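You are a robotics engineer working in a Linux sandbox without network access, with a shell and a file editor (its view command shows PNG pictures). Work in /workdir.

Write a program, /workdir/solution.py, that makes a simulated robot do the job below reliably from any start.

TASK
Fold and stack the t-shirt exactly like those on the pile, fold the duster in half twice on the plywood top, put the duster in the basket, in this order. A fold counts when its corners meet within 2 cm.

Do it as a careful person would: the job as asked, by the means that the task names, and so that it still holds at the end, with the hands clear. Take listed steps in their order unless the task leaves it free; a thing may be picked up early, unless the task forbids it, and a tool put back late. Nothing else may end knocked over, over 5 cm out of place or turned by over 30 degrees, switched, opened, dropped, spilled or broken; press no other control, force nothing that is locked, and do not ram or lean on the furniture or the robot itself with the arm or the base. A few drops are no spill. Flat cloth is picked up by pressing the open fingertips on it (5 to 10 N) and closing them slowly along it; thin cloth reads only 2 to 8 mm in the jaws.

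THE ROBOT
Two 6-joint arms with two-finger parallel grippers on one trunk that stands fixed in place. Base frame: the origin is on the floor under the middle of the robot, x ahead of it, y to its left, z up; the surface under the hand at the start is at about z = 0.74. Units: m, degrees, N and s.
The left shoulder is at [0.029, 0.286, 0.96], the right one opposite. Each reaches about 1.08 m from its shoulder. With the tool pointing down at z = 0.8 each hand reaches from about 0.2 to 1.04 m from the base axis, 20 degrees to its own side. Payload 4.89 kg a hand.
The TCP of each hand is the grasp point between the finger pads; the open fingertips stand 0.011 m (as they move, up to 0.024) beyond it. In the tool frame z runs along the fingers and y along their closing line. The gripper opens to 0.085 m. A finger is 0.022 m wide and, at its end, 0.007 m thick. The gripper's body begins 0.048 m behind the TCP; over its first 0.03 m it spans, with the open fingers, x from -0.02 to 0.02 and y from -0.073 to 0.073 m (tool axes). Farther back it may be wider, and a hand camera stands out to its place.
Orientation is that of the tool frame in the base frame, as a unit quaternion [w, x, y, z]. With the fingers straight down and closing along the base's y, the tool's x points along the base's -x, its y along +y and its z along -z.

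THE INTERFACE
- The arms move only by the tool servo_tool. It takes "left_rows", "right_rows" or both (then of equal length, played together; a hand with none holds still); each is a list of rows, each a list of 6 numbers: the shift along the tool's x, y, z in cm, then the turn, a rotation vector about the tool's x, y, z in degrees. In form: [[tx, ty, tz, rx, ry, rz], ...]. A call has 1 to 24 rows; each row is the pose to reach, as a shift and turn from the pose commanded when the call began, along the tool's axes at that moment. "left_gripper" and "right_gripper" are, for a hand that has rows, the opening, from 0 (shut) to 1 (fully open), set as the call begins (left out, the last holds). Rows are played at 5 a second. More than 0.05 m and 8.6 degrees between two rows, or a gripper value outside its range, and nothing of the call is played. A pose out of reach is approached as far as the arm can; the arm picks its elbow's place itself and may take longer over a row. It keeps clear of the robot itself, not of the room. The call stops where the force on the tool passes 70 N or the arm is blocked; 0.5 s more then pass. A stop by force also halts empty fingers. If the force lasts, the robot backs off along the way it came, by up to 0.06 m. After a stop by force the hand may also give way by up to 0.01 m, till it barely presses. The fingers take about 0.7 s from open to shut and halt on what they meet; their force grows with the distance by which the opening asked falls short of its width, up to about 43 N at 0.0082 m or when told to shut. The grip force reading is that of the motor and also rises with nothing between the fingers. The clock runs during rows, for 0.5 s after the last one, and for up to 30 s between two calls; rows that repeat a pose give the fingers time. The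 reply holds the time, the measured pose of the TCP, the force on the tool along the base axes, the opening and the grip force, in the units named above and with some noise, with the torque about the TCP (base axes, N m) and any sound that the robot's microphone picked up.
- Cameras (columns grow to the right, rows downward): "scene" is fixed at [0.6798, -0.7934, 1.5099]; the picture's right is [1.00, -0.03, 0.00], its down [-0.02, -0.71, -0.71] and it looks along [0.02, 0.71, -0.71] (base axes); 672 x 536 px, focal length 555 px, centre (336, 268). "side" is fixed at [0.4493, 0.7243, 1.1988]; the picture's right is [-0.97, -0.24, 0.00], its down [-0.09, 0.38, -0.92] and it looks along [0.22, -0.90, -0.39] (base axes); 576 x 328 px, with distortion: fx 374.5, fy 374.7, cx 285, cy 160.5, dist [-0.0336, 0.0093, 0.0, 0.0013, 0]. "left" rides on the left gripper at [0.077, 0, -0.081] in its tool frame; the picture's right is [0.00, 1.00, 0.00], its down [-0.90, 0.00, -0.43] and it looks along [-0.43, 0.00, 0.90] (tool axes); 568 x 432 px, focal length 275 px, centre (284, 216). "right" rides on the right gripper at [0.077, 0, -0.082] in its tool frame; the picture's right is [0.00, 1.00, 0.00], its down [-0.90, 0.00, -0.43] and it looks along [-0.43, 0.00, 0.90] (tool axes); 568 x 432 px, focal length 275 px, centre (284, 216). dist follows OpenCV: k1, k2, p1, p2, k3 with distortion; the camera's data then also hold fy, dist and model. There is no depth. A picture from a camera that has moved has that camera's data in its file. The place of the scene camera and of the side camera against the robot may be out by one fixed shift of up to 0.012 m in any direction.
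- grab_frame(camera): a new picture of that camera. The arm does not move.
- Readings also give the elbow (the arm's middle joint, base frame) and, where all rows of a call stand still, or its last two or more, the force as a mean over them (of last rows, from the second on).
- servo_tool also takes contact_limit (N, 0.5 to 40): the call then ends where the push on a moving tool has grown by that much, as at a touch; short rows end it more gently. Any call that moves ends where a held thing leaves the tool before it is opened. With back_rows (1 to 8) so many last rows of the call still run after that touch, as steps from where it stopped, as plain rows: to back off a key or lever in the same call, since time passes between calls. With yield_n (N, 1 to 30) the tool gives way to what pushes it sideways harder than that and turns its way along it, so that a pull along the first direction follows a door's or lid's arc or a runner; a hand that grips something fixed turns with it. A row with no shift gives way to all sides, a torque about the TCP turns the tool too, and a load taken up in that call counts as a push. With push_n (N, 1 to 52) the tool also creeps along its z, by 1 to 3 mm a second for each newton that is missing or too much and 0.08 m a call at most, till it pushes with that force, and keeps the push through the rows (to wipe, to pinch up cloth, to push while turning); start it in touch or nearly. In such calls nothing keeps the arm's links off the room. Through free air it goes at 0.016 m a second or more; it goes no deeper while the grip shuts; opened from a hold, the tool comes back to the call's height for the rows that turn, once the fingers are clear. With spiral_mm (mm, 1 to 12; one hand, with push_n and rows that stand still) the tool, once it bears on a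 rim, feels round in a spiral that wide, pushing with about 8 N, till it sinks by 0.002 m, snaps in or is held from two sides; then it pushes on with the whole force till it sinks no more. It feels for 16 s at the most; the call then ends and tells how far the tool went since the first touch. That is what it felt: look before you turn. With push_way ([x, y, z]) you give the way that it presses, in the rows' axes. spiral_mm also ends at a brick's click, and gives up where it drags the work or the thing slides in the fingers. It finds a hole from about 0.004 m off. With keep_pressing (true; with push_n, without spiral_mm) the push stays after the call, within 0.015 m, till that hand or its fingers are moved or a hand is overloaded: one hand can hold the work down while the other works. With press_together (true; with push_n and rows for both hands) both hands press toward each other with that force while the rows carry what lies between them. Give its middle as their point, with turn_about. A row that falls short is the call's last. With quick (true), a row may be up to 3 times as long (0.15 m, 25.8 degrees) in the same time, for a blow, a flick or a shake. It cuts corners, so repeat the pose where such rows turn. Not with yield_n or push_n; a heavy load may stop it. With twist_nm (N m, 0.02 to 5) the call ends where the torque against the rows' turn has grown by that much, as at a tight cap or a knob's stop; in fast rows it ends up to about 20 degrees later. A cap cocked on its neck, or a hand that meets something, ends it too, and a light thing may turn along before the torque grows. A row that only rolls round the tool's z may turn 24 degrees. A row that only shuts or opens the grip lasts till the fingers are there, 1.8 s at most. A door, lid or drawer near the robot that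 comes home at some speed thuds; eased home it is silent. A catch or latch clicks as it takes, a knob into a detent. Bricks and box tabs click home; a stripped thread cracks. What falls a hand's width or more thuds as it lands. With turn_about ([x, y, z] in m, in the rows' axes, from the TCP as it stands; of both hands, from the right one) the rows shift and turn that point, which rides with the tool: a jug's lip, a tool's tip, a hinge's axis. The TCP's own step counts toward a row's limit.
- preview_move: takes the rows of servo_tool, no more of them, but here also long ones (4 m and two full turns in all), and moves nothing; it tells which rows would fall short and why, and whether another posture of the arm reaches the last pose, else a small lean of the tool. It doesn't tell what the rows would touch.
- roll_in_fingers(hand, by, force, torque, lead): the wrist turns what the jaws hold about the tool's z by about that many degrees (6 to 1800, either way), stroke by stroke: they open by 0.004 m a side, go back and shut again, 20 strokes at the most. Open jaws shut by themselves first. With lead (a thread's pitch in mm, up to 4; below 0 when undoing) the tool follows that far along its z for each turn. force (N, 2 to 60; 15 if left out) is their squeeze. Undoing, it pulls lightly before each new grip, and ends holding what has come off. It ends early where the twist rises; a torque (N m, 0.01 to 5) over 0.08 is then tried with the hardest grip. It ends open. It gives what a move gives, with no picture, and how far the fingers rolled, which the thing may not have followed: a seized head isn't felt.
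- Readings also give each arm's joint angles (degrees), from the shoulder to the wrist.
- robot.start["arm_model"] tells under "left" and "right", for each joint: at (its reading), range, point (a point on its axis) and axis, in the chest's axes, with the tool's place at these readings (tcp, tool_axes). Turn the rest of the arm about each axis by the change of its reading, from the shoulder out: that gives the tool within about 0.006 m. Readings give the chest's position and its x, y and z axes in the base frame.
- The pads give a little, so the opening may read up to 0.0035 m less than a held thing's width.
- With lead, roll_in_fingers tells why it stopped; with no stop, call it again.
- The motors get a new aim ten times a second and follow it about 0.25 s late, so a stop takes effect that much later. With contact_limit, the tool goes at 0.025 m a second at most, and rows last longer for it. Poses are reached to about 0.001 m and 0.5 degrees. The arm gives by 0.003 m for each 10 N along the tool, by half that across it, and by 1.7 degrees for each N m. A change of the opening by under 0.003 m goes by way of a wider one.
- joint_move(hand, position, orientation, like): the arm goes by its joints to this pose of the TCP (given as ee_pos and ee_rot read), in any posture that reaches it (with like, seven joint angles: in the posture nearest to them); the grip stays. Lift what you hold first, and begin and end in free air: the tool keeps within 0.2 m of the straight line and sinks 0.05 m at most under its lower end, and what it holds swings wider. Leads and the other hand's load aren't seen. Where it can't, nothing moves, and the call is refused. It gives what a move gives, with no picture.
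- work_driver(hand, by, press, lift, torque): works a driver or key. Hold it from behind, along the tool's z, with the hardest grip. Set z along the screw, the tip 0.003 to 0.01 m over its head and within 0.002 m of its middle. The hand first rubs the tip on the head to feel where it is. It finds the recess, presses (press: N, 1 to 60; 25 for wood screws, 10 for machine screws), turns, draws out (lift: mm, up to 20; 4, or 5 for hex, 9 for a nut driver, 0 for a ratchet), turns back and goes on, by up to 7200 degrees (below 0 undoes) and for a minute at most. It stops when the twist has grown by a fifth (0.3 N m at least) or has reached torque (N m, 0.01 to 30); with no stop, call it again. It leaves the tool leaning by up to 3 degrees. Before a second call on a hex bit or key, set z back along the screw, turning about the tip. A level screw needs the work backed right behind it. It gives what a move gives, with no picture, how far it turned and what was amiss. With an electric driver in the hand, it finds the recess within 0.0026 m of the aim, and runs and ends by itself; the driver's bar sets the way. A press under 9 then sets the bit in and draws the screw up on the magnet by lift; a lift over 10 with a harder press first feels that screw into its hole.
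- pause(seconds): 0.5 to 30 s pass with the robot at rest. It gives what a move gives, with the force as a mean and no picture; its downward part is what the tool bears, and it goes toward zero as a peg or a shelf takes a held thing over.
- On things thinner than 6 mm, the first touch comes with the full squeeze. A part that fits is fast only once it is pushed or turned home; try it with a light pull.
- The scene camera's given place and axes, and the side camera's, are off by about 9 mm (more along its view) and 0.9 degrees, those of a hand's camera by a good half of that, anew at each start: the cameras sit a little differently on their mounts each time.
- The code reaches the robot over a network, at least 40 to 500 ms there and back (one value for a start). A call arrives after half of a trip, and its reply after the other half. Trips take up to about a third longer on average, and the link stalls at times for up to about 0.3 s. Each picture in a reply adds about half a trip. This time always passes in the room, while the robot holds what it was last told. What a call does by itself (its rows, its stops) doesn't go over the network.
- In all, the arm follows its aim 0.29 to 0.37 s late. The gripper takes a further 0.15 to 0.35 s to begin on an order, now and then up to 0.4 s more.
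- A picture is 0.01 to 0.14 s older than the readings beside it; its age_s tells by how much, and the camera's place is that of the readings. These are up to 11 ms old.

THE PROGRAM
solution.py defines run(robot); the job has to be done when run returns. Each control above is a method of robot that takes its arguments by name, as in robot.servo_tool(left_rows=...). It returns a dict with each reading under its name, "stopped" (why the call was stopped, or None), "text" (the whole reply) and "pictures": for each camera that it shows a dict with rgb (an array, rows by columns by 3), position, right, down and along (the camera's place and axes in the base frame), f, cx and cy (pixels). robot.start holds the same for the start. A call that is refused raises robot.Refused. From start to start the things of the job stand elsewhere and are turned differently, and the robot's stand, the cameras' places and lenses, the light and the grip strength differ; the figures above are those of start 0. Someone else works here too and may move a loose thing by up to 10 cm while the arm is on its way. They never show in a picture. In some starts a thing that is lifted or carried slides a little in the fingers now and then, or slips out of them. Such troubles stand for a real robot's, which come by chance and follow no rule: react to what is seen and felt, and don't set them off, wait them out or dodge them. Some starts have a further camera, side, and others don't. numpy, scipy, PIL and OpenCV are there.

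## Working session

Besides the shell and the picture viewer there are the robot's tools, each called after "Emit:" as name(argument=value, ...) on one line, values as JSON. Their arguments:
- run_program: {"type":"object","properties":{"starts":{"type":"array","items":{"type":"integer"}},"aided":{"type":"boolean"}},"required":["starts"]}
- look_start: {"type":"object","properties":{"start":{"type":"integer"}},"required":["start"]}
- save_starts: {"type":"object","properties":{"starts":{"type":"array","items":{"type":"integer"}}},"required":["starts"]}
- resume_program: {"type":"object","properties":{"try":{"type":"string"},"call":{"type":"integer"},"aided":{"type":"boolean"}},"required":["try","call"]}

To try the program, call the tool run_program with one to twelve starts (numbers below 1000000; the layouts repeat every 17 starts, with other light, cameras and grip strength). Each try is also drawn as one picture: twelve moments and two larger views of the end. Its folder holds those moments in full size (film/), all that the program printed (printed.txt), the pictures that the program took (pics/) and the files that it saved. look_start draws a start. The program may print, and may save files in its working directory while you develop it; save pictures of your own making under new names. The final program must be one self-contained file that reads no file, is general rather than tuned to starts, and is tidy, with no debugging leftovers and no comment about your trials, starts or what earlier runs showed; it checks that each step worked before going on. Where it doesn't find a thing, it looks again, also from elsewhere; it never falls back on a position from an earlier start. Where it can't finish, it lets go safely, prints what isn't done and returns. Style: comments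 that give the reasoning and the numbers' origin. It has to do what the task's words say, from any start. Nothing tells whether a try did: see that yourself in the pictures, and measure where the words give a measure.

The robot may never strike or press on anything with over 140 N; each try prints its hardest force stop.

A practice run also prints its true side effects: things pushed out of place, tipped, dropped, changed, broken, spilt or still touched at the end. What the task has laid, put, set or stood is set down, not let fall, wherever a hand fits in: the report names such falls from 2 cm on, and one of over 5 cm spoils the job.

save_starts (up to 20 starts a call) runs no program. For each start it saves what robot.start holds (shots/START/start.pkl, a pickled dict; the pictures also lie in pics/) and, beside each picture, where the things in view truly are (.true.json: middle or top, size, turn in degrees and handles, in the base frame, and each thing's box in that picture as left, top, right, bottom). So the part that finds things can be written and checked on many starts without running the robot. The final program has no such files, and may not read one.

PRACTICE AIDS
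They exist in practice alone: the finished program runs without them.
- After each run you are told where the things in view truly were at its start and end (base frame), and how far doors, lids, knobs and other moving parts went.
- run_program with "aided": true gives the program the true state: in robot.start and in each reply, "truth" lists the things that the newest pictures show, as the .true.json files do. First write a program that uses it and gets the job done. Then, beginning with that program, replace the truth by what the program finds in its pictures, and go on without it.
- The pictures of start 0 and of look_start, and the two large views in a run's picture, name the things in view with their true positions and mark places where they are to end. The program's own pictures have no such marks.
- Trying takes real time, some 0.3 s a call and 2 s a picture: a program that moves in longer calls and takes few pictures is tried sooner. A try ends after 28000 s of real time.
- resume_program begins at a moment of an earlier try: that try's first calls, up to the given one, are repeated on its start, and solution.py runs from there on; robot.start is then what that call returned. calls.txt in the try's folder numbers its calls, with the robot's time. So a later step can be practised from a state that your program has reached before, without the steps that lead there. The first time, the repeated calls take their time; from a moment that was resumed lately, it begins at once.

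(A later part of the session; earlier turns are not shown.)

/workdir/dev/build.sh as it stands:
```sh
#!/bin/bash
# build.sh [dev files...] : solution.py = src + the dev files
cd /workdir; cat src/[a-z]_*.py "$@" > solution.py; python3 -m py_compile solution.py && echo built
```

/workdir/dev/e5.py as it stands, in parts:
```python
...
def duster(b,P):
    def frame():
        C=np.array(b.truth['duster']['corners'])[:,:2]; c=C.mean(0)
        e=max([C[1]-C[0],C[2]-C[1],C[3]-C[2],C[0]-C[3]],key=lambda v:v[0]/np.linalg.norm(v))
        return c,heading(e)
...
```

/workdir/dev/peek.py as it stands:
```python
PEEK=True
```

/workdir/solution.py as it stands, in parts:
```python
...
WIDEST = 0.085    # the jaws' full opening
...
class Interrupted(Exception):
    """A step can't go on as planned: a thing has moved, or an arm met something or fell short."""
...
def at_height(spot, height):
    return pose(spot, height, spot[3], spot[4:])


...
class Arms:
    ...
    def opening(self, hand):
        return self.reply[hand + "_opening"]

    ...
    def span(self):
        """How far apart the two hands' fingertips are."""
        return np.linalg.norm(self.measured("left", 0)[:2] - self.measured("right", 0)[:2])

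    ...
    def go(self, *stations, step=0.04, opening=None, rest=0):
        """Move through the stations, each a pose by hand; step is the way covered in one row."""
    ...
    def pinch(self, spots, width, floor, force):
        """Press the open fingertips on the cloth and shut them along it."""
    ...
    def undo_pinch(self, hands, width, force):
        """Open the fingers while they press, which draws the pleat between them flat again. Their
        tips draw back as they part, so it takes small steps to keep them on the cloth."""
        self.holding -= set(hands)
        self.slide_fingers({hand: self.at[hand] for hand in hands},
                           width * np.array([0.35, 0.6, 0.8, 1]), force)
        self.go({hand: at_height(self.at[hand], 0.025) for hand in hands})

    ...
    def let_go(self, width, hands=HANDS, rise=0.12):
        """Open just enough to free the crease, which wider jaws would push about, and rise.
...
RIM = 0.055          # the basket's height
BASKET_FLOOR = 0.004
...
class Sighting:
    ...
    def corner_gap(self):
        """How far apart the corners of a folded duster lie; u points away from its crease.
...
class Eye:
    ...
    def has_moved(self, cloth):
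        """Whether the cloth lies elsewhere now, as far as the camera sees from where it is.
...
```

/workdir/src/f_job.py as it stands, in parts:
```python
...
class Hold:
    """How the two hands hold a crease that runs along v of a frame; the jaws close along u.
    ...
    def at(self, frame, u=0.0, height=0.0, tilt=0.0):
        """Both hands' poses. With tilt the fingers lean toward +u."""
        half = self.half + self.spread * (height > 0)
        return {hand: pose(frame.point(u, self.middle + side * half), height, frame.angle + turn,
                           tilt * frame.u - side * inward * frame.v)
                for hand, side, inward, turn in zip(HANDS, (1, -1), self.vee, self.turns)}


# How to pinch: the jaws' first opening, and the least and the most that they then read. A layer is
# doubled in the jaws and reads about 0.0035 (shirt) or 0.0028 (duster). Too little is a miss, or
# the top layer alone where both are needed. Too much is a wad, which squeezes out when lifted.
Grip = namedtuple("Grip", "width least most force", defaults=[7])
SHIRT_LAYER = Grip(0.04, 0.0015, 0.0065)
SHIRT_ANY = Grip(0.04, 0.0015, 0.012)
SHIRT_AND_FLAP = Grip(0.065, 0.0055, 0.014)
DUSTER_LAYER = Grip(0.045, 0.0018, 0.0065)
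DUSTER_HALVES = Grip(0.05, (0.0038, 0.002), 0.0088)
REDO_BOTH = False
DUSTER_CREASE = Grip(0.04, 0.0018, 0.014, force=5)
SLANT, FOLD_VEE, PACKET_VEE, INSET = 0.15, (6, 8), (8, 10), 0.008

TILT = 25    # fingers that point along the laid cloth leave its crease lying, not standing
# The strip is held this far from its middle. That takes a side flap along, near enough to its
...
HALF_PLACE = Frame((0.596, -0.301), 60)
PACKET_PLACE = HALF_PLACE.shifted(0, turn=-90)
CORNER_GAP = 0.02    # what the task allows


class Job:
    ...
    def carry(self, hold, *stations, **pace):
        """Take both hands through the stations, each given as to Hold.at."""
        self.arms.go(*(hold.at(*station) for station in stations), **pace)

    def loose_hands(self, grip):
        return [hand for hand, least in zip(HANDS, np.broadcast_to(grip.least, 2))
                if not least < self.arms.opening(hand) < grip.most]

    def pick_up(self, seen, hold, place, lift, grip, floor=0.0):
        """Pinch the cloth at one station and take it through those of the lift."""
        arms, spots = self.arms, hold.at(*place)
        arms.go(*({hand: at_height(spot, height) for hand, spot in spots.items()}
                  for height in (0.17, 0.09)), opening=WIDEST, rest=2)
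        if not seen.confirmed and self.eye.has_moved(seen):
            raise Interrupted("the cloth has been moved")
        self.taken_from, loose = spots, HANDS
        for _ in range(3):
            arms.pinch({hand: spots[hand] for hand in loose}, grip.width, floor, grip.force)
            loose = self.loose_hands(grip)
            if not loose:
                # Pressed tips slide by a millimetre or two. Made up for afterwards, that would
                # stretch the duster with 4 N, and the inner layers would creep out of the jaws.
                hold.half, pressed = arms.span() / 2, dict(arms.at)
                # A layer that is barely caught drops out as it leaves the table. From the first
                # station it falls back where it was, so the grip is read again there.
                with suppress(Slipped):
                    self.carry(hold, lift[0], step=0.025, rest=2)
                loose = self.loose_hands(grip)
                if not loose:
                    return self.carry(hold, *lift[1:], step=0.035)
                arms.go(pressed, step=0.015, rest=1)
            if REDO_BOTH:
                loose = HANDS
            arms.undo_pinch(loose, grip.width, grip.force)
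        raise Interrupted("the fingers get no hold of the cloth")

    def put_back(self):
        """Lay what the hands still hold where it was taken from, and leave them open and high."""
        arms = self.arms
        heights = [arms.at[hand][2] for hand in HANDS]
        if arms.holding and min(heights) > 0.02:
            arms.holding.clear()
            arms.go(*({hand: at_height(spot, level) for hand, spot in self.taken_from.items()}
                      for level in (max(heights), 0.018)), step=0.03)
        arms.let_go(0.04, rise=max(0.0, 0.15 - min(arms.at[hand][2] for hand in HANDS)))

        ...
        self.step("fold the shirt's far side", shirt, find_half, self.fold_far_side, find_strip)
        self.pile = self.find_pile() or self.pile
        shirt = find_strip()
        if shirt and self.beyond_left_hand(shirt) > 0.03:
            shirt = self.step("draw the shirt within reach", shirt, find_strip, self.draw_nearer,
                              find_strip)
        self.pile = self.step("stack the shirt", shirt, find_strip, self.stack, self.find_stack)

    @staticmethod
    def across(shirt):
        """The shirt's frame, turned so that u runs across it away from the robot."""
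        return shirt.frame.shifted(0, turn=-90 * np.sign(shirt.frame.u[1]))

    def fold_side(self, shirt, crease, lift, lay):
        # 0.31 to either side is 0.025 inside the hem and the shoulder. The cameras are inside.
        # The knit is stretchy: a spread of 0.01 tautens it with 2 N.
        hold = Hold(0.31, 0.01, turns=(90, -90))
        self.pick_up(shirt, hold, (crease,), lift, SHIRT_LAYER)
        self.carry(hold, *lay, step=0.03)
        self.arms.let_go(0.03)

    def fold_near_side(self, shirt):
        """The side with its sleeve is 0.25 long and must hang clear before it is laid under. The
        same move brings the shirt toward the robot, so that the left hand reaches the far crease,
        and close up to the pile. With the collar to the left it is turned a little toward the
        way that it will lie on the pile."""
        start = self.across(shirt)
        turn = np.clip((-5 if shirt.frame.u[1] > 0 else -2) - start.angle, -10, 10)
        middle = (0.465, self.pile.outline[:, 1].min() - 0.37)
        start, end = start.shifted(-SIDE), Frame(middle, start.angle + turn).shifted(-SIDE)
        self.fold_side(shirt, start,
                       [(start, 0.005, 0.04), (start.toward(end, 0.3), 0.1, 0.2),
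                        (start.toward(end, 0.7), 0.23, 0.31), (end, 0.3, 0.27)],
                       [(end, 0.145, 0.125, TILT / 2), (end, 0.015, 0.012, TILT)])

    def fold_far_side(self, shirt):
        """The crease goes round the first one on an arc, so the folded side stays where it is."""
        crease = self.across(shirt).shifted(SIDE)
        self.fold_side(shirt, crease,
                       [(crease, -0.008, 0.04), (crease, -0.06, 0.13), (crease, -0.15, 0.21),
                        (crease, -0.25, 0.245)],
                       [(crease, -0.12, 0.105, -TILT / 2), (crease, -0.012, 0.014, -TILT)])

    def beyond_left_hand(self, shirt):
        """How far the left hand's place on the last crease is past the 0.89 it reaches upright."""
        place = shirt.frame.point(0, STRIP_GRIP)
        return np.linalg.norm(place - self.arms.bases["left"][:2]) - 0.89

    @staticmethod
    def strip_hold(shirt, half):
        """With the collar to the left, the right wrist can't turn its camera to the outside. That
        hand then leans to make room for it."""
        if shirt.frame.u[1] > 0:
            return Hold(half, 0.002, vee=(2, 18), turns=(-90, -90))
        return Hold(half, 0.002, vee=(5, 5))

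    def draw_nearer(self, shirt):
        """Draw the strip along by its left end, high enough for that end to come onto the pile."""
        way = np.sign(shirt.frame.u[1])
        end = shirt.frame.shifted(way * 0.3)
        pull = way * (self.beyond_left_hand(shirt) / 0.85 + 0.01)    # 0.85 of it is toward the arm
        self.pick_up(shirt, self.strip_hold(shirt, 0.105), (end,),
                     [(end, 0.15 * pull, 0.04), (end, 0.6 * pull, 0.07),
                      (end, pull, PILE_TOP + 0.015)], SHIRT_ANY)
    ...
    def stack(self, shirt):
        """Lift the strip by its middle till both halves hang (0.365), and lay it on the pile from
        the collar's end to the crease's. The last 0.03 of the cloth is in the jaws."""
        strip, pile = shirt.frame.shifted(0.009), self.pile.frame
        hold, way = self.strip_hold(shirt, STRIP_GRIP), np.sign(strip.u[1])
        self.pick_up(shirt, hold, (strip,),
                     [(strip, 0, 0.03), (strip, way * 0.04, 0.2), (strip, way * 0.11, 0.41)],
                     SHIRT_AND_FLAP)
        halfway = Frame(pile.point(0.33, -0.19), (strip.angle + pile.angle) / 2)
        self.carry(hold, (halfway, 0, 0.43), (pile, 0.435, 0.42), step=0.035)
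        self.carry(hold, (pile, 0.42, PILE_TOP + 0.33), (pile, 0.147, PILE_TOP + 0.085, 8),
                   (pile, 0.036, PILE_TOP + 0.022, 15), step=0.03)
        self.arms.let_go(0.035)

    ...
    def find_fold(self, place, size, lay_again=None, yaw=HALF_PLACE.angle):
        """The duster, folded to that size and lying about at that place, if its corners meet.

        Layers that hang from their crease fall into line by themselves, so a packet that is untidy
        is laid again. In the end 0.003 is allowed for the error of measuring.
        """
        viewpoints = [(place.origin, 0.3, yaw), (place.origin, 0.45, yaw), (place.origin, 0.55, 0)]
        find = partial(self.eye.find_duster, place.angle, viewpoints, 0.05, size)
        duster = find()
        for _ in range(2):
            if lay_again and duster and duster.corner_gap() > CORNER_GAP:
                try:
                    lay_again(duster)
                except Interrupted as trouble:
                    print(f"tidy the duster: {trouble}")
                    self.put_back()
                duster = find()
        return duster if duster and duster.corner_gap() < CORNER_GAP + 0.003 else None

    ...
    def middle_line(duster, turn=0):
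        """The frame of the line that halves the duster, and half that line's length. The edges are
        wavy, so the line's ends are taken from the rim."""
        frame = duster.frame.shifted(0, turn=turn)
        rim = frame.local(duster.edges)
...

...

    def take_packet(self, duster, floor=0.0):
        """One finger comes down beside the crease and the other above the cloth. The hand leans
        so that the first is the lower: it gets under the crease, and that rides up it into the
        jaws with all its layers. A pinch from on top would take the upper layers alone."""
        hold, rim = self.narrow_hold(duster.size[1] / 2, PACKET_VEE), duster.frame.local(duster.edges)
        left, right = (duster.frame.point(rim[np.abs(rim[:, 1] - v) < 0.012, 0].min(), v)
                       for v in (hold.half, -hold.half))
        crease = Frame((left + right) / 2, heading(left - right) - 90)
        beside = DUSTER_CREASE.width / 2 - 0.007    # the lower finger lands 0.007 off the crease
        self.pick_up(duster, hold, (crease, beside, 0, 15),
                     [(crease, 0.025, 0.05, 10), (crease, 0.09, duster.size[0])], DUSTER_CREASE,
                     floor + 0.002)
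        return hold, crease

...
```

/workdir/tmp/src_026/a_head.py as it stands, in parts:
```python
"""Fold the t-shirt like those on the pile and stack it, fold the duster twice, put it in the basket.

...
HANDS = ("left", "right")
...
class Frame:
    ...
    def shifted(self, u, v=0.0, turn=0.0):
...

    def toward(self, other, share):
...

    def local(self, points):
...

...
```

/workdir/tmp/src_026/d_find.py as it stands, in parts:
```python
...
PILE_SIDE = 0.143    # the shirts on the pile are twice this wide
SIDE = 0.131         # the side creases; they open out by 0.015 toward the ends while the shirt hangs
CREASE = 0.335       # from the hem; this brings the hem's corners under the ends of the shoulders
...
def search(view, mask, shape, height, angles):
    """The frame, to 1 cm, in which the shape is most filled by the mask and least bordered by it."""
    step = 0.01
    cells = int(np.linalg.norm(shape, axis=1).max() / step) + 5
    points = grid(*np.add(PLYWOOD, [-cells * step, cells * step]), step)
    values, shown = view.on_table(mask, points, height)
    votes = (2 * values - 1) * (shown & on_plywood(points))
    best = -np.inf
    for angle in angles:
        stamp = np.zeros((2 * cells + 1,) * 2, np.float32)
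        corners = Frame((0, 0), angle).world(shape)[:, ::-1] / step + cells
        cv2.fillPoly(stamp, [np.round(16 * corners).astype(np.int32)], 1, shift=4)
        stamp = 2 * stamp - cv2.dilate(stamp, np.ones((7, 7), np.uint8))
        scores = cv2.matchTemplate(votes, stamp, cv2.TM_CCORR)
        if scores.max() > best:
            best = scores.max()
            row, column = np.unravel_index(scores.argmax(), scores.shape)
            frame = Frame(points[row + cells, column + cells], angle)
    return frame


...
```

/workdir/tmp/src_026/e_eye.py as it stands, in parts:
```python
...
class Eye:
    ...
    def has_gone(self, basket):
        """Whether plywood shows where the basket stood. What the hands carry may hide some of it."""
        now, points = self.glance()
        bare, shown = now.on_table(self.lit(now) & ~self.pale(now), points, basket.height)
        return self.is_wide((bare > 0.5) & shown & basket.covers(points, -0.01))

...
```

View /workdir/tmp/m.png

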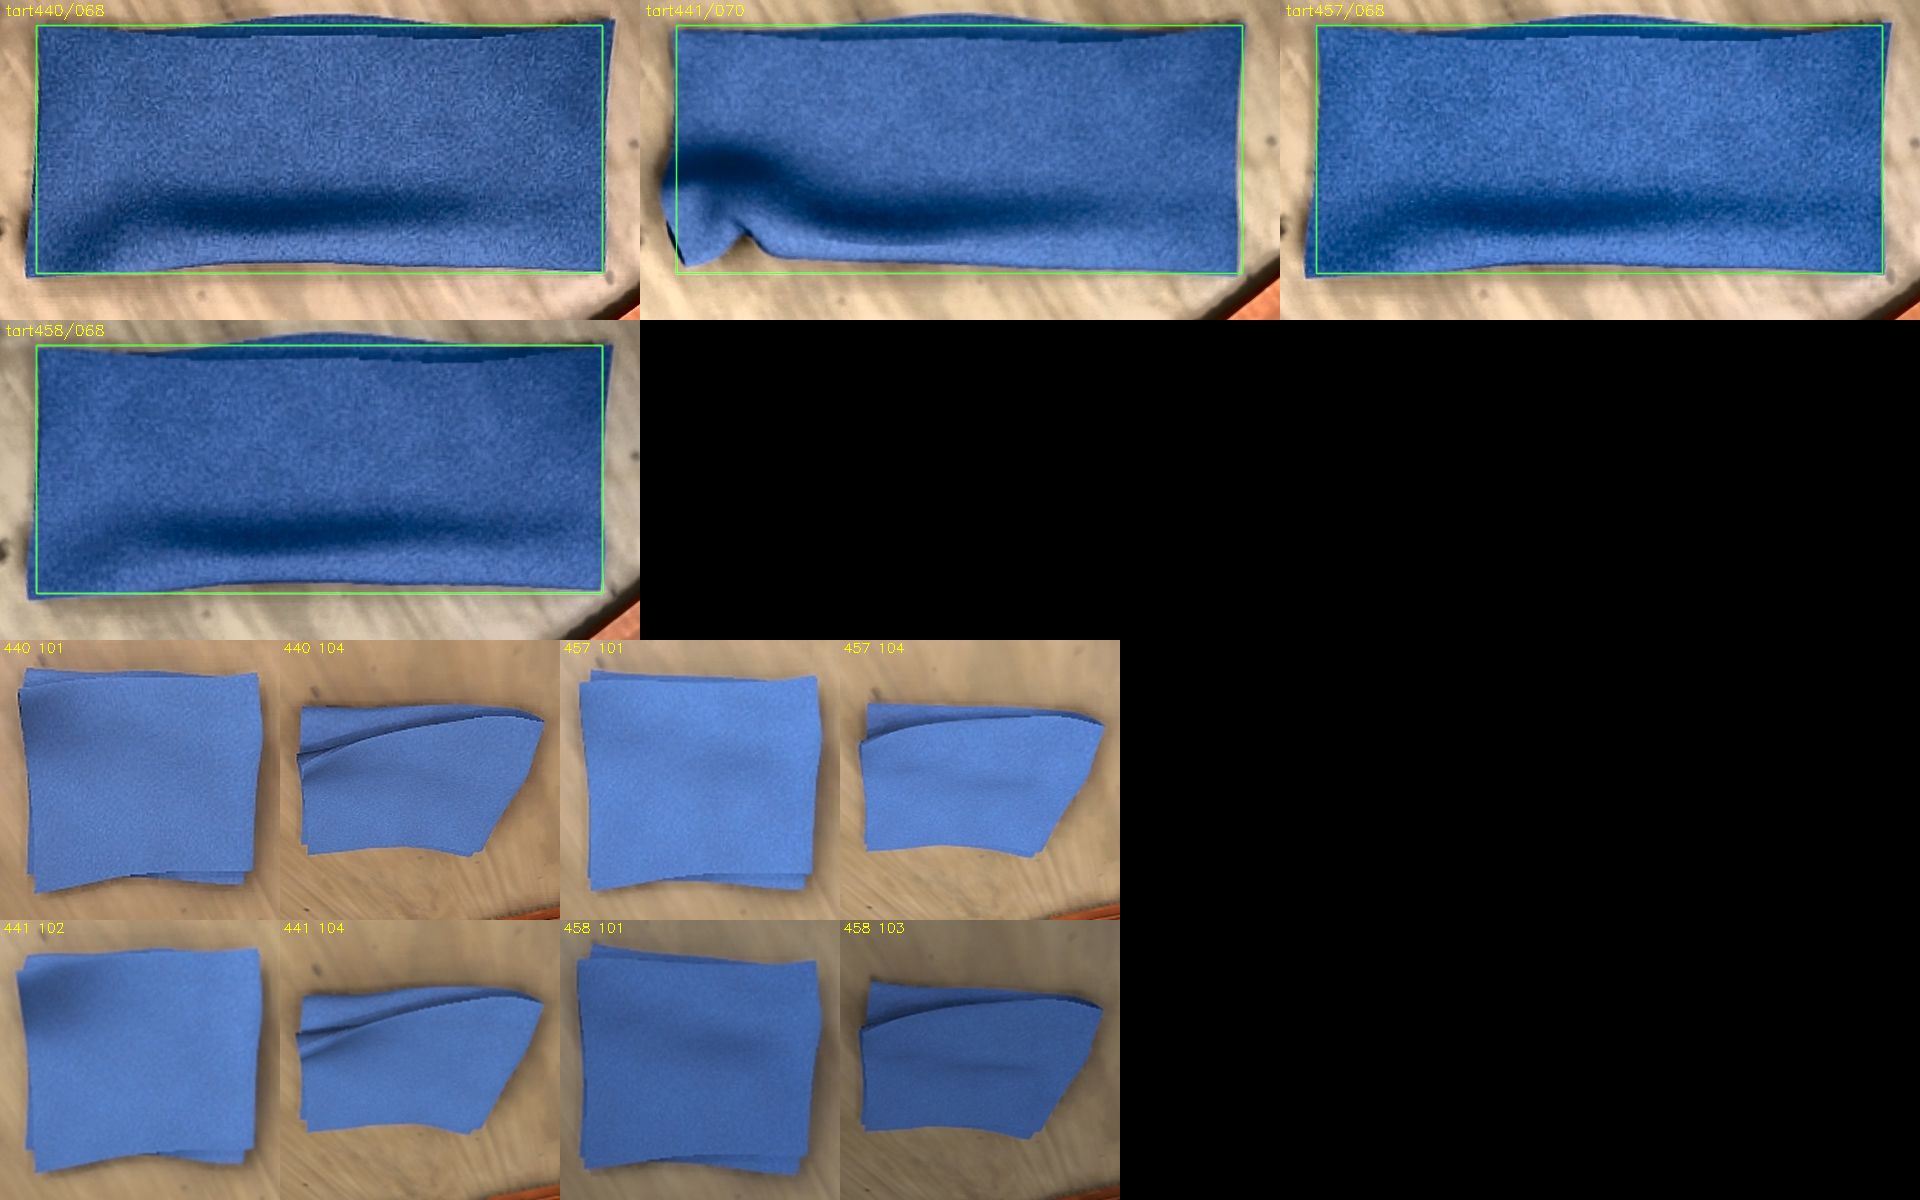

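```bash
cd /workdir; cp -r src tmp/src_029
python3 - <<'E'
p='src/f_job.py'; s=open(p).read()
def sub(old,new):
    global s
    assert s.count(old)==1,(s.count(old),old)
    s=s.replace(old,new)
def between(a,b,new):
    global s
    i=s.index(a); j=s.index(b,i); s=s[:i]+new+s[j:]
between("# How to pinch:","TILT = 25",'''# How to pinch: the jaws' first opening, and the least and the most that they then read. A layer is
# doubled in the jaws and reads about 0.0033 (shirt) or 0.0028 (duster). Too little is a miss, or
# the top layer alone where both are needed. Too much is a wad, which squeezes out when lifted.
Grip = namedtuple("Grip", "width least most force", defaults=[7])
SHIRT_LAYER = Grip(0.04, 0.0015, 0.0065)
SHIRT_ANY = Grip(0.04, 0.0015, 0.012)
SHIRT_AND_FLAP = Grip(0.065, 0.0055, 0.014)
DUSTER_LAYER = Grip(0.045, 0.0017, 0.0065)
# The left hand needs both layers. The right one is on the crease, where either holds the other.
DUSTER_HALVES = Grip(0.05, (0.0038, 0.0018), 0.0088)
DUSTER_CREASE = Grip(0.04, 0.0018, 0.014, force=5)

''')
sub('''CORNER_GAP = 0.02    # what the task allows
''','''# As the duster's second fold is laid, its upper half drifts about 0.012 toward the open edges.
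# Hands that travel this far across for each metre along draw the lower half the same way.
SLANT = 0.15
CORNER_GAP = 0.02    # what the task allows
''')
between("    def loose_hands","    def put_back",'''    def loose_hands(self, grip):
        return [hand for hand, least in zip(HANDS, np.broadcast_to(grip.least, 2))
                if not least < self.arms.opening(hand) < grip.most]

    def pick_up(self, seen, hold, place, lift, grip, floor=0.0):
        """Pinch the cloth at one station and take it through those of the lift."""
        arms, spots = self.arms, hold.at(*place)
        arms.go(*({hand: at_height(spot, height) for hand, spot in spots.items()}
                  for height in (0.17, 0.09)), opening=WIDEST, rest=2)
        if not seen.confirmed and self.eye.has_moved(seen):
            raise Interrupted("the cloth has been moved")
        self.taken_from, loose = spots, HANDS
        for _ in range(3):
            arms.pinch({hand: spots[hand] for hand in loose}, grip.width, floor, grip.force)
            loose = self.loose_hands(grip)
            if not loose:
                # Pressed tips slide by a millimetre or two. Made up for afterwards, that would
                # stretch the duster with 4 N, and the inner layers would creep out of the jaws.
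                hold.half, pressed = arms.span() / 2, dict(arms.at)
                # A layer that is barely caught drops out when it leaves the table. The first
                # station is low enough to go back from, so the jaws are read again there.
                with suppress(Slipped):
                    self.carry(hold, lift[0], step=0.025, rest=2)
                loose = self.loose_hands(grip)
                if not loose:
                    return self.carry(hold, *lift[1:], step=0.035)
                arms.holding -= set(loose)
                arms.go(pressed, step=0.015, rest=1)
            arms.undo_pinch(loose, grip.width, grip.force)
        raise Interrupted("the fingers get no hold of the cloth")

''')
sub('''        the collar's end to the crease's. The last 0.03 of the cloth is in the jaws."""
        strip, pile''','''        the collar's end to the crease's. The last 0.03 of the cloth is in the jaws.

        The halves hang a little apart. Drawing them 0.04 over the pile takes up that slack, but
        leaves the lower one 0.018 short; a pinch 0.009 toward the collar gives it that back.
        """
        strip, pile''')
between("    @staticmethod\n    def narrow_hold","    def take_packet",'''    @staticmethod
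    def narrow_hold(half, vee, inset):
        """Hold the second crease 0.026 from the open edges, which are staggered by 0.01, and by the
        inset from the first crease. The hands are then only 0.08 apart and need a vee of 14 in
        all; much more, and a pinch with the fingers' corners leaves the lower layer behind."""
        return Hold(half - (inset + 0.026) / 2, -0.0005, vee, middle=(inset - 0.026) / 2)

    def draw_down(self, hold, crease, slant, first, *others):
        """Take the hands through stations toward the crease, slanting in from its +v side."""
        def station(u, height, tilt):
            return crease.shifted(0, slant * u), u, height, tilt

        self.carry(hold, station(*first), step=0.03, rest=5)    # a second to stop swinging
        self.carry(hold, *(station(*other) for other in others), step=0.02)

    def lay(self, hold, place, hanging, slant=0.0):
        """Lay down what hangs, with its middle at that place and its crease toward -u.

        A folded edge is stiff, and kinks if it is stood on its end. So the hands go on an arc that
        starts flat. In all they travel 1.7 times what they sink, which draws every layer taut from
        the crease, and so their corners together.
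        """
        arc = [(1.65, 0.95, TILT / 2), (0.8, 0.68, TILT), (0.3, 0.33, TILT)]
        self.draw_down(hold, place.shifted(-hanging / 2), slant,
                       (1.75 * hanging, hanging + 0.015, TILT / 2),
                       *((u * hanging, height * hanging, tilt) for u, height, tilt in arc),
                       (0, 0.013, TILT))
        self.arms.let_go(0.028)

    def fold_once(self, duster):
        """Lift the duster out by its middle line and lay it on the plywood, one half under."""
        line, half = self.middle_line(duster)
        hold, hanging = Hold(half - 0.025, turns=(-90, -90)), duster.size[0] / 2
        clear = hanging + RIM + 0.05
        self.pick_up(duster, hold, (line,), [(line, 0, 0.04), (line, -0.03, clear)], DUSTER_LAYER,
                     floor=BASKET_FLOOR)
        self.carry(hold, (line.toward(HALF_PLACE.shifted(hanging), 0.8), 0, clear), step=0.035)
        self.lay(hold, HALF_PLACE, hanging)

    def fold_again(self, duster):
        """The right hand pinches on the first crease: beside it, it would dent that crease."""
        line, half = self.middle_line(duster, turn=-90)
        hold, hanging = self.narrow_hold(half, vee=(6, 8), inset=0.008), duster.size[1] / 2
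        self.pick_up(duster, hold, (line,), [(line, 0.005, 0.04), (line, 0.04, 0.83 * hanging)],
                     DUSTER_HALVES, floor=0.002)
        self.lay(hold, PACKET_PLACE, hanging, SLANT)

''')
sub('''        hold, rim = self.narrow_hold(duster.size[1] / 2, PACKET_VEE), duster.frame.local(duster.edges)
''','''        hold = self.narrow_hold(duster.size[1] / 2, vee=(8, 10), inset=0.02)
        rim = duster.frame.local(duster.edges)
''')
sub('''        Layers that hang from their crease fall into line by themselves, so a packet that is untidy
        is laid again. In the end 0.003 is allowed for the error of measuring.''','''        Layers that hang from their crease fall into line by themselves, so a packet that has landed
        badly is laid again.''')
sub("duster.corner_gap() < CORNER_GAP + 0.003 else None","duster.corner_gap() <= CORNER_GAP else None")
open(p,'w').write(s)
p='src/a_head.py'; s=open(p).read()
sub('"""Fold the t-shirt like those on the pile and stack it, fold the duster twice, put it in the basket.','"""Fold and stack the t-shirt like those on the pile, fold the duster twice, put it in the basket.')
s=s.rstrip('\n')+'\n'
open(p,'w').write(s)
E
dev/build.sh; awk 'length>100{print FILENAME": "FNR": "length}' solution.py; grep -n -B3 -A2 '^# ------' solution.py | head -60; python3 -m pyflakes solution.py; cat dev/m7.py
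```

```text
built
solution.py: 380: 101
solution.py: 431: 101
solution.py: 618: 101
66-        return self.origin + np.asarray(points) @ np.array([self.u, self.v])
67-
68-
69:# -------------------------------------------------------------------------------------------- arms
70-# A pose is an array of six: x, y and height of the shut fingertips, the yaw, and how far the
71-# fingers lean toward +x and +y. At yaw 0 the jaws close along y and the camera is on the -x side.
--
262-        self.go(spots, {hand: at_height(spot, spot[2] + rise - first)
263-                        for hand, spot in spots.items()}, step=0.035)
264-
265:# ---------------------------------------------------------------------------------------- pictures
266-
267-RED, GREEN, BLUE = range(3)
--
372-
373-
374-
375:# ------------------------------------------------------------------------------------------ shapes
376-# All measured in the pictures. A shirt's frame has u from the hem toward the collar, and its
377-# origin in the middle of the crease that halves it.
--
478-    return frame, frame.local(corners)
479-
480-
481:# ----------------------------------------------------------------------------------------- looking
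482-# All measuring is done with the right hand's camera, whose error can be found by moving it.
483-# A viewpoint is the point on the table that it looks at, its distance and the hand's yaw.
--
658-        return None
659-
660-
661:# --------------------------------------------------------------------------------------- the steps
662-
663-class Hold:
"""whole program through the mock: python3 dev/m7.py start [dx dy dangle]"""
import os,sys,json,glob; sys.path.insert(0,'/workdir/dev'); from mock import *
exec(open('/workdir/solution.py').read()); own='Logged' in globals()
if not own: exec(open('/workdir/dev/proxy.py').read())
n=int(sys.argv[1]); os.makedirs(f'/workdir/tmp/mock_start{n}',exist_ok=True); os.chdir(f'/workdir/tmp/mock_start{n}')
find_mount=lambda *a:np.zeros(6)
T={t['name']:t for c in('scene',) for t in json.load(open(f'/workdir/shots/{n}/pics/000_{c}.true.json'))['things']}
SH={0:((0.595,-0.477),96.9),1:((0.589,-0.448),-90.5),2:((0.605,-0.483),80.5),3:((0.592,-0.436),-91.2),4:((0.598,-0.443),-101),5:((0.605,-0.48),96.3),6:((0.593,-0.48),84.8),7:((0.599,-0.482),98.3),8:((0.6,-0.478),90.7),9:((0.603,-0.438),-90.1),15:((0.593,-0.446),-81.5),16:((0.581,-0.431),-81.1)}
d=[float(a) for a in sys.argv[2:5]] or [0,0,0]
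k=Frame(T['wash basket']['top'][:2],T['wash basket']['yaw']+90)
W=dict(shirt=(Frame(np.add(SH[n][0],d[:2]),SH[n][1]+d[2]),FLAT_SHIRT,0.003),duster=(k,rectangle(0.254,0.29),0.006))
O=(235,130,80); B=(60,100,190); PILE=Frame((0.25,0.091),0)
def paint(m):
    return [(PILE.world(FOLDED_SHIRT),0.04,O),(k.world(BASKET),RIM,(200,200,200))]+[(f.world(s),z,c) for (f,s,z),c in((W['shirt'],O),(W['duster'],B))]
m=Mock(n,paint)
def after(name,fn):
    old=getattr(Job,name)
    def new(self,*seen):
        old(self,*seen); fn(self)
    setattr(Job,name,new)
def line(j):
    l,r=j.arms.at['left'][:2],j.arms.at['right'][:2]; return Frame((l+r)/2,heading(l-r)-90)
def near(j):
    up=W['shirt'][0].u[1]>0; f=line(j).shifted(SIDE-0.015,turn=90 if up else -90)
    W['shirt']=(f,shirt_shape(*((FOLDED_SIDE,OPEN_SIDE) if up else (OPEN_SIDE,FOLDED_SIDE))),0.003)
after('fold_near_side',near)
after('fold_far_side',lambda j:W.update(shirt=(W['shirt'][0],STRIP,0.003)))
after('draw_nearer',lambda j:W.update(shirt=(Frame(line(j).origin,W['shirt'][0].angle).shifted(-0.3*np.sign(W['shirt'][0].u[1])),STRIP,0.003)))
after('stack',lambda j:W.update(shirt=(PILE,FOLDED_SHIRT,0.055)))
after('fold_once',lambda j:W.update(duster=(line(j).shifted(0.06),rectangle(0.127,0.29),0.006)))
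after('fold_again',lambda j:W.update(duster=(line(j).shifted(0.07),rectangle(0.145,0.127),0.006)))
after('lay_packet_again',lambda j:W.update(duster=(line(j).shifted(0.07),rectangle(0.145,0.127),0.006)))
after('carry_to_basket',lambda j:W.update(duster=(line(j).shifted(0.07),rectangle(0.145,0.127),0.012)))
m.held=lambda h:0.006
run(m if own else Logged(m)); print('time',round(m.t),'calls',m.n)
os.system(r"grep -B1 '!!' log.txt | grep -v '^--' | sed -E 's/ F\[[^]]*\]//g; s/(\.[0-9]{3})[0-9]+/\1/g; s/\.0,/,/g; s/ o0\.[0-9]+//g' | cut -c1-190")
python3.13: No module named pyflakes
```

```bash
cd /workdir; python3 - <<'E'
def edit(p,*pairs):
    s=open(p).read()
    for old,new in pairs:
        assert s.count(old)==1,(p,s.count(old),old); s=s.replace(old,new)
    open(p,'w').write(s)
edit('src/d_find.py',("# the side creases; they open out by 0.015 toward the ends while the shirt hangs","# the side creases, which open out by 0.015 toward the ends when it hangs"),
 ('"""The frame, to 1 cm, in which the shape is most filled by the mask and least bordered by it."""','"""The frame, to 1 cm, in which the mask most fills the shape and least borders on it."""'))
edit('src/e_eye.py',('"""Whether plywood shows where the basket stood. What the hands carry may hide some of it."""','"""Whether plywood shows where the basket stood; what the hands carry may hide some."""'))
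import glob
for i,p in enumerate(sorted(glob.glob('src/[a-z]_*.py'))):
    s=open(p).read().strip('\n')+'\n'; open(p,'w').write(('\n\n' if i else '')+s)
E
dev/build.sh; awk 'length>100{print FILENAME": "FNR": "length}' solution.py; for n in 0 1 2 3 4 5 6 7 8 9 15 16; do (python3 dev/m7.py $n > tmp/mock$n.txt 2>&1 &) ; done; sleep 100; for n in 0 1 2 3 4 5 6 7 8 9 15 16; do echo "== $n"; grep -v '^#' tmp/mock$n.txt | cut -c1-70 | grep -v 'w1-upper'; done
```

```text
built
== 0
      !! pile left: w3 z0.817 [55, 35, 0, 116, 167, 109, 139.0] [-85, 
      !! pile left: w3 z0.817 [55, 35, 0, 116, 167, 109, 139.0] [-85, 
      !! pile left: w3 z0.829 [57, 20, 0, 114, 149, 110, 141.0] [-90, 
      !! arms: 0.023 w2-cam [11, 24, 0, 54, 79, 88, -80.0] [18, 30, 0,
Done: fold and stack the t-shirt
Done: fold the duster twice
Done: put the duster in the basket
time 241 calls 90
== 1
      !! pile left: w3 z0.817 [56, 35, 0, 116, 166, 110, 141.0] [-84, 
      !! pile left: w3 z0.817 [56, 35, 0, 116, 166, 110, 141.0] [-84, 
      !! pile left: w3 z0.829 [58, 20, 0, 114, 148, 111, 143.0] [-89, 
      !! arms: 0.016 w1-w3 [50, 67, 0, 28, 94, 89, -132.0] [-11, -14, 
      !! range right: [-11.   6.   0. 156. 167.  89.  -9.] [49, 72, 0,
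      !! range right: [-11.   9.   0. 156. 170.  89.  -9.] [49, 73, 0,
      !! range right: [-11.   9.   0. 156. 170.  89.  -9.] [49, 73, 0,
      !! range right: [-11.   9.   0. 156. 170.  89.  -9.] [49, 73, 0,
      !! range right: [-11.   0.   0. 155. 160.  89.  -9.] [50, 71, 0,
      !! arms: -0.006 w1-w3 [48, 44, 0, 26, 77, 97, -135.0] [11, -23, 
      !! arms: -0.001 w1-w3 [9, 24, 0, 55, 79, 85, -81.0] [23, 40, 0, 
      !! range left: [ 27.  -3.   0. 156. 169.  92. -63.] [27, -3, 0, 
      !! range left: [ 27.  -3.   0. 156. 169.  92. -63.] [27, -3, 0, 
      !! range left: [ 28.  -8.   0. 156. 164.  93. -62.] [28, -30, 0,
Done: fold and stack the t-shirt
Done: fold the duster twice
Done: put the duster in the basket
time 255 calls 99
== 2
      !! pile left: w3 z0.817 [54, 35, 0, 116, 168, 108, 136.0] [-87, 
      !! pile left: w3 z0.817 [54, 35, 0, 116, 168, 108, 136.0] [-87, 
      !! pile left: w3 z0.829 [56, 19, 0, 115, 151, 109, 138.0] [-92, 
      !! arms: 0.023 w2-cam [11, 24, 0, 54, 79, 88, -80.0] [19, 30, 0,
Done: fold and stack the t-shirt
Done: fold the duster twice
Done: put the duster in the basket
time 241 calls 90
== 3
      !! pile left: w3 z0.817 [56, 35, 0, 116, 166, 110, 141.0] [-84, 
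      !! pile left: w3 z0.817 [56, 35, 0, 116, 166, 110, 141.0] [-84, 
      !! pile left: w3 z0.829 [58, 20, 0, 114, 148, 111, 143.0] [-89, 
      !! arms: 0.016 w1-w3 [50, 67, 0, 27, 93, 89, -132.0] [-11, -14, 
      !! range right: [-11.   6.   0. 156. 167.  89.  -9.] [49, 72, 0,
      !! range right: [-11.   9.   0. 156. 170.  89.  -9.] [49, 73, 0,
      !! range right: [-11.   9.   0. 156. 170.  89.  -9.] [49, 73, 0,
      !! range right: [-11.   9.   0. 156. 170.  89.  -9.] [49, 73, 0,
      !! range right: [-11.   0.   0. 155. 160.  89.  -9.] [50, 71, 0,
      !! arms: -0.006 w1-w3 [48, 44, 0, 26, 77, 97, -135.0] [11, -23, 
      !! arms: -0.001 w1-w3 [9, 24, 0, 55, 79, 85, -81.0] [23, 40, 0, 
      !! range left: [ 27.  -3.   0. 156. 169.  93. -63.] [27, -3, 0, 
      !! range left: [ 27.  -3.   0. 156. 169.  93. -63.] [27, -3, 0, 
      !! range left: [ 28.  -8.   0. 156. 164.  93. -62.] [28, -29, 0,
Done: fold and stack the t-shirt
Done: fold the duster twice
Done: put the duster in the basket
time 255 calls 99
== 4
      !! pile left: w3 z0.817 [56, 35, 0, 115, 166, 110, 141.0] [-84, 
      !! pile left: w3 z0.817 [56, 35, 0, 115, 166, 110, 141.0] [-84, 
      !! pile left: w3 z0.829 [58, 20, 0, 114, 148, 111, 144.0] [-89, 
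      !! arms: 0.016 w1-w3 [50, 67, 0, 27, 93, 89, -132.0] [-11, -14, 
      !! range right: [-11.   6.   0. 156. 167.  89.  -9.] [49, 73, 0,
      !! range right: [-11.   9.   0. 156. 170.  89.  -9.] [49, 73, 0,
      !! range right: [-11.   9.   0. 156. 170.  89.  -9.] [49, 73, 0,
      !! range right: [-11.   9.   0. 156. 170.  89.  -9.] [49, 73, 0,
      !! range right: [-11.   3.   0. 155. 163.  89.  -9.] [49, 71, 0,
      !! arms: -0.009 w1-w3 [48, 43, 0, 28, 79, 98, -135.0] [11, -23, 
      !! arms: -0.003 w1-w3 [9, 24, 0, 55, 79, 85, -81.0] [23, 40, 0, 
      !! range left: [ 28.  -3.   0. 156. 169.  93. -63.] [28, -3, 0, 
      !! range left: [ 28.  -3.   0. 156. 169.  93. -63.] [28, -3, 0, 
      !! range left: [ 28.  -8.   0. 156. 164.  93. -62.] [28, -29, 0,
Done: fold and stack the t-shirt
Done: fold the duster twice
Done: put the duster in the basket
time 255 calls 99
== 5
      !! pile left: w3 z0.817 [55, 35, 0, 116, 167, 109, 138.0] [-86, 
      !! pile left: w3 z0.817 [55, 35, 0, 116, 167, 109, 138.0] [-86, 
      !! pile left: w3 z0.829 [57, 20, 0, 115, 150, 110, 140.0] [-90, 
      !! arms: 0.023 w2-cam [11, 24, 0, 54, 79, 88, -80.0] [18, 30, 0,
Done: fold and stack the t-shirt
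Done: fold the duster twice
Done: put the duster in the basket
time 241 calls 90
== 6
      !! pile left: w3 z0.817 [54, 35, 0, 116, 168, 108, 136.0] [-87, 
      !! pile left: w3 z0.817 [54, 35, 0, 116, 168, 108, 136.0] [-87, 
      !! pile left: w3 z0.829 [56, 19, 0, 115, 151, 109, 138.0] [-92, 
      !! arms: 0.023 w2-cam [11, 24, 0, 54, 79, 88, -80.0] [19, 30, 0,
Done: fold and stack the t-shirt
Done: fold the duster twice
Done: put the duster in the basket
time 241 calls 90
== 7
      !! pile left: w3 z0.817 [56, 35, 0, 115, 165, 110, 142.0] [-84, 
      !! pile left: w3 z0.817 [56, 35, 0, 115, 165, 110, 142.0] [-84, 
      !! pile left: w3 z0.829 [58, 20, 0, 114, 148, 111, 144.0] [-89, 
      !! arms: 0.023 w2-cam [10, 25, 0, 54, 78, 88, -80.0] [19, 33, 0,
      !! range left: [ 29.  -2.   0. 155. 167.  95. -62.] [29, -2, 0, 
      !! range left: [ 29.  -2.   0. 155. 167.  95. -62.] [29, -2, 0, 
      !! range left: [ 30.  -7.   0. 155. 162.  96. -61.] [30, -28, 0,
Done: fold and stack the t-shirt
Done: fold the duster twice
Done: put the duster in the basket
time 247 calls 92
== 8
      !! pile left: w3 z0.817 [54, 35, 0, 116, 168, 109, 136.0] [-87, 
      !! pile left: w3 z0.817 [54, 35, 0, 116, 168, 109, 136.0] [-87, 
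      !! pile left: w3 z0.829 [56, 19, 0, 115, 151, 109, 138.0] [-92, 
      !! arms: 0.024 w2-cam [11, 24, 0, 54, 79, 88, -80.0] [18, 30, 0,
Done: fold and stack the t-shirt
Done: fold the duster twice
Done: put the duster in the basket
time 241 calls 90
== 9
      !! pile left: w3 z0.817 [56, 35, 0, 115, 166, 110, 141.0] [-84, 
      !! pile left: w3 z0.817 [56, 35, 0, 115, 166, 110, 141.0] [-84, 
      !! pile left: w3 z0.829 [58, 20, 0, 114, 148, 111, 144.0] [-89, 
      !! arms: 0.016 w1-w3 [50, 67, 0, 27, 93, 89, -132.0] [-11, -14, 
      !! range right: [-11.   6.   0. 156. 167.  89.  -9.] [49, 73, 0,
      !! range right: [-11.   9.   0. 156. 170.  89.  -9.] [49, 73, 0,
      !! range right: [-11.   9.   0. 156. 170.  89.  -9.] [49, 73, 0,
      !! range right: [-11.   9.   0. 156. 170.  89.  -9.] [49, 73, 0,
      !! range right: [-11.   3.   0. 155. 163.  89.  -9.] [49, 71, 0,
      !! arms: -0.009 w1-w3 [48, 43, 0, 28, 79, 98, -135.0] [11, -23, 
      !! arms: -0.003 w1-w3 [9, 24, 0, 55, 79, 85, -81.0] [23, 40, 0, 
      !! range left: [ 28.  -2.   0. 156. 169.  93. -62.] [28, -2, 0, 
      !! range left: [ 28.  -2.   0. 156. 169.  93. -62.] [28, -2, 0, 
      !! range left: [ 28.  -8.   0. 156. 164.  93. -62.] [28, -29, 0,
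Done: fold and stack the t-shirt
Done: fold the duster twice
Done: put the duster in the basket
time 255 calls 99
== 15
      !! pile left: w3 z0.817 [56, 35, 0, 115, 165, 110, 142.0] [-84, 
      !! pile left: w3 z0.817 [56, 35, 0, 115, 165, 110, 142.0] [-84, 
      !! pile left: w3 z0.829 [58, 20, 0, 114, 148, 111, 144.0] [-88, 
      !! arms: 0.017 w1-w3 [50, 67, 0, 28, 94, 89, -131.0] [-11, -14, 
      !! range right: [-11.   6.   0. 156. 167.  89.  -9.] [49, 72, 0,
      !! range right: [-11.   9.   0. 156. 170.  89.  -9.] [49, 73, 0,
      !! range right: [-11.   9.   0. 156. 170.  89.  -9.] [49, 73, 0,
      !! range right: [-11.   9.   0. 156. 170.  89.  -9.] [49, 73, 0,
      !! range right: [-11.   0.   0. 155. 160.  89.  -9.] [50, 71, 0,
      !! arms: -0.005 w1-w3 [48, 44, 0, 26, 77, 97, -134.0] [11, -23, 
      !! arms: 0.000 w1-w3 [9, 24, 0, 55, 79, 85, -81.0] [23, 40, 0, 2
      !! range left: [ 27.  -2.   0. 156. 169.  92. -63.] [27, -2, 0, 
      !! range left: [ 27.  -2.   0. 156. 169.  92. -63.] [27, -2, 0, 
      !! range left: [ 28.  -8.   0. 156. 164.  93. -62.] [28, -29, 0,
Done: fold and stack the t-shirt
Done: fold the duster twice
Done: put the duster in the basket
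time 255 calls 99
== 16
      !! pile left: w3 z0.817 [57, 35, 0, 115, 165, 110, 143.0] [-84, 
      !! pile left: w3 z0.817 [57, 35, 0, 115, 165, 110, 143.0] [-84, 
      !! pile left: w3 z0.829 [59, 20, 0, 114, 147, 111, 145.0] [-88, 
      !! arms: 0.018 w1-w3 [50, 66, 0, 28, 94, 89, -131.0] [-11, -14, 
      !! range right: [-11.   6.   0. 156. 167.  89. -10.] [49, 72, 0,
      !! range right: [-11.   9.   0. 156. 170.  89. -10.] [49, 73, 0,
      !! range right: [-11.   9.   0. 156. 170.  89. -10.] [49, 73, 0,
      !! range right: [-11.   9.   0. 156. 170.  89. -10.] [49, 73, 0,
      !! range right: [-11.   0.   0. 155. 160.  89. -10.] [50, 71, 0,
      !! arms: -0.005 w1-w3 [48, 43, 0, 27, 77, 97, -134.0] [11, -24, 
      !! arms: 0.001 w1-w3 [9, 24, 0, 55, 79, 85, -81.0] [23, 40, 0, 2
      !! range left: [ 27.  -3.   0. 156. 169.  93. -63.] [27, -3, 0, 
      !! range left: [ 27.  -3.   0. 156. 169.  93. -63.] [27, -3, 0, 
      !! range left: [ 28.  -8.   0. 156. 164.  93. -62.] [28, -29, 0,
Done: fold and stack the t-shirt
Done: fold the duster twice
Done: put the duster in the basket
time 255 calls 99
```

```bash
cd /workdir; cp -r src tmp/src_030; dev/build.sh dev/proxy.py dev/peek.py dev/watch.py; python3 dev/m7.py 1 | tail -3 | cut -c1-100
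```

```text
built
Done: fold the duster twice
Done: put the duster in the basket
time 283 calls 109
```

Emit:
run_program(starts=[442,443,450,474])

```text
start 442: the program ran to its end; ended at 297 s after 127 calls; force stops 0; side effects: none; picture: runs/030_start442/film.png
truly, at the start (base frame, m): orange t-shirt middle [0.593, -0.445, 0.742]; duster middle [0.831, 0.082, 0.745]; plywood top top [0.63, -0.675, 0.74], turned -90.0 degrees; wash basket top [0.832, 0.081, 0.744], turned -79.0 degrees; folded orange t-shirt middle [0.434, 0.091, 0.769], turned -89.0 degrees; folded orange t-shirt middle [0.451, 0.096, 0.749], turned -91.0 degrees; basket middle [0.832, 0.081, 0.767], turned -79.0 degrees
truly, at the end (base frame, m): orange t-shirt middle [0.422, 0.083, 0.792]; duster middle [0.818, 0.077, 0.748]; plywood top top [0.63, -0.675, 0.74], turned -90.0 degrees; wash basket top [0.832, 0.081, 0.744], turned -79.0 degrees; light switch rocker middle [1.034, 0.0, 1.193], turned to 7.0 degrees (shut -7.0, open 7.0); basket middle [0.832, 0.081, 0.767], turned -79.0 degrees; folded orange t-shirt middle [0.433, 0.091, 0.769], turned -89.0 degrees; folded orange t-shirt middle [0.451, 0.096, 0.749], turned -91.0 degrees
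truly, parts that move: light switch rocker turns from -7 (shut) to 7 (open) degrees: 7 at the start, 7 to 7 on the way, 7 at the end
Done: fold and stack the t-shirt
Done: fold the duster twice
Done: put the duster in the basket

start 443: the program ran to its end; ended at 345 s after 143 calls; force stops 0; side effects: none; picture: runs/030_start443/film.png
truly, at the start (base frame, m): orange t-shirt middle [0.595, -0.475, 0.742]; duster middle [0.802, 0.101, 0.745]; plywood top top [0.63, -0.675, 0.74], turned -90.0 degrees; wash basket top [0.802, 0.099, 0.744], turned -94.0 degrees; folded orange t-shirt middle [0.433, 0.091, 0.769], turned -89.0 degrees
truly, at the end (base frame, m): orange t-shirt middle [0.426, 0.091, 0.791]; duster middle [0.795, 0.096, 0.748]; plywood top top [0.63, -0.675, 0.74], turned -90.0 degrees; wash basket top [0.803, 0.099, 0.744], turned -94.0 degrees; light switch rocker middle [1.034, 0.0, 1.193], turned to 7.0 degrees (shut -7.0, open 7.0); basket middle [0.803, 0.099, 0.767], turned -94.0 degrees; folded orange t-shirt middle [0.433, 0.091, 0.769], turned -89.0 degrees; folded orange t-shirt middle [0.451, 0.096, 0.749], turned -91.0 degrees
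truly, parts that move: light switch rocker turns from -7 (shut) to 7 (open) degrees: 7 at the start, 7 to 7 on the way, 7 at the end
Done: fold and stack the t-shirt
Done: fold the duster twice
Done: put the duster in the basket

start 450: the program ran to its end; ended at 307 s after 127 calls; force stops 0; side effects: none; picture: runs/030_start450/film.png
truly, at the start (base frame, m): orange t-shirt middle [0.595, -0.445, 0.742]; duster middle [0.852, 0.065, 0.745]; plywood top top [0.63, -0.675, 0.74], turned -90.0 degrees; wash basket top [0.853, 0.064, 0.744], turned -86.0 degrees; folded orange t-shirt middle [0.434, 0.091, 0.769], turned -89.0 degrees; folded orange t-shirt middle [0.451, 0.096, 0.749], turned -91.0 degrees
truly, at the end (base frame, m): orange t-shirt middle [0.419, 0.084, 0.792]; duster middle [0.839, 0.069, 0.749]; plywood top top [0.63, -0.675, 0.74], turned -90.0 degrees; wash basket top [0.853, 0.064, 0.744], turned -86.0 degrees; light switch rocker middle [1.034, 0.0, 1.193], turned to 7.0 degrees (shut -7.0, open 7.0); basket middle [0.853, 0.064, 0.767], turned -86.0 degrees; folded orange t-shirt middle [0.433, 0.091, 0.769], turned -89.0 degrees; folded orange t-shirt middle [0.451, 0.096, 0.749], turned -91.0 degrees
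truly, parts that move: light switch rocker turns from -7 (shut) to 7 (open) degrees: 7 at the start, 7 to 7 on the way, 7 at the end
Done: fold and stack the t-shirt
Done: fold the duster twice
Done: put the duster in the basket

start 474: the program ran to its end; ended at 341 s after 143 calls; force stops 0; side effects: none; picture: runs/030_start474/film.png
truly, at the start (base frame, m): orange t-shirt middle [0.597, -0.475, 0.742]; duster middle [0.784, 0.098, 0.745]; plywood top top [0.63, -0.675, 0.74], turned -90.0 degrees; wash basket top [0.785, 0.097, 0.744], turned -90.0 degrees; basket middle [0.785, 0.097, 0.767], turned -90.0 degrees; folded orange t-shirt middle [0.434, 0.091, 0.769], turned -89.0 degrees; folded orange t-shirt middle [0.451, 0.096, 0.749], turned -91.0 degrees
truly, at the end (base frame, m): orange t-shirt middle [0.426, 0.095, 0.791]; duster middle [0.778, 0.092, 0.749]; plywood top top [0.63, -0.675, 0.74], turned -90.0 degrees; wash basket top [0.785, 0.097, 0.744], turned -90.0 degrees; light switch rocker middle [1.034, 0.0, 1.193], turned to 7.0 degrees (shut -7.0, open 7.0); basket middle [0.785, 0.097, 0.767], turned -90.0 degrees; folded orange t-shirt middle [0.433, 0.091, 0.769], turned -89.0 degrees; folded orange t-shirt middle [0.451, 0.096, 0.749], turned -91.0 degrees
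truly, parts that move: light switch rocker turns from -7 (shut) to 7 (open) degrees: 7 at the start, 7 to 7 on the way, 7 at the end
Done: fold and stack the t-shirt
Done: fold the duster twice
Done: put the duster in the basket
```

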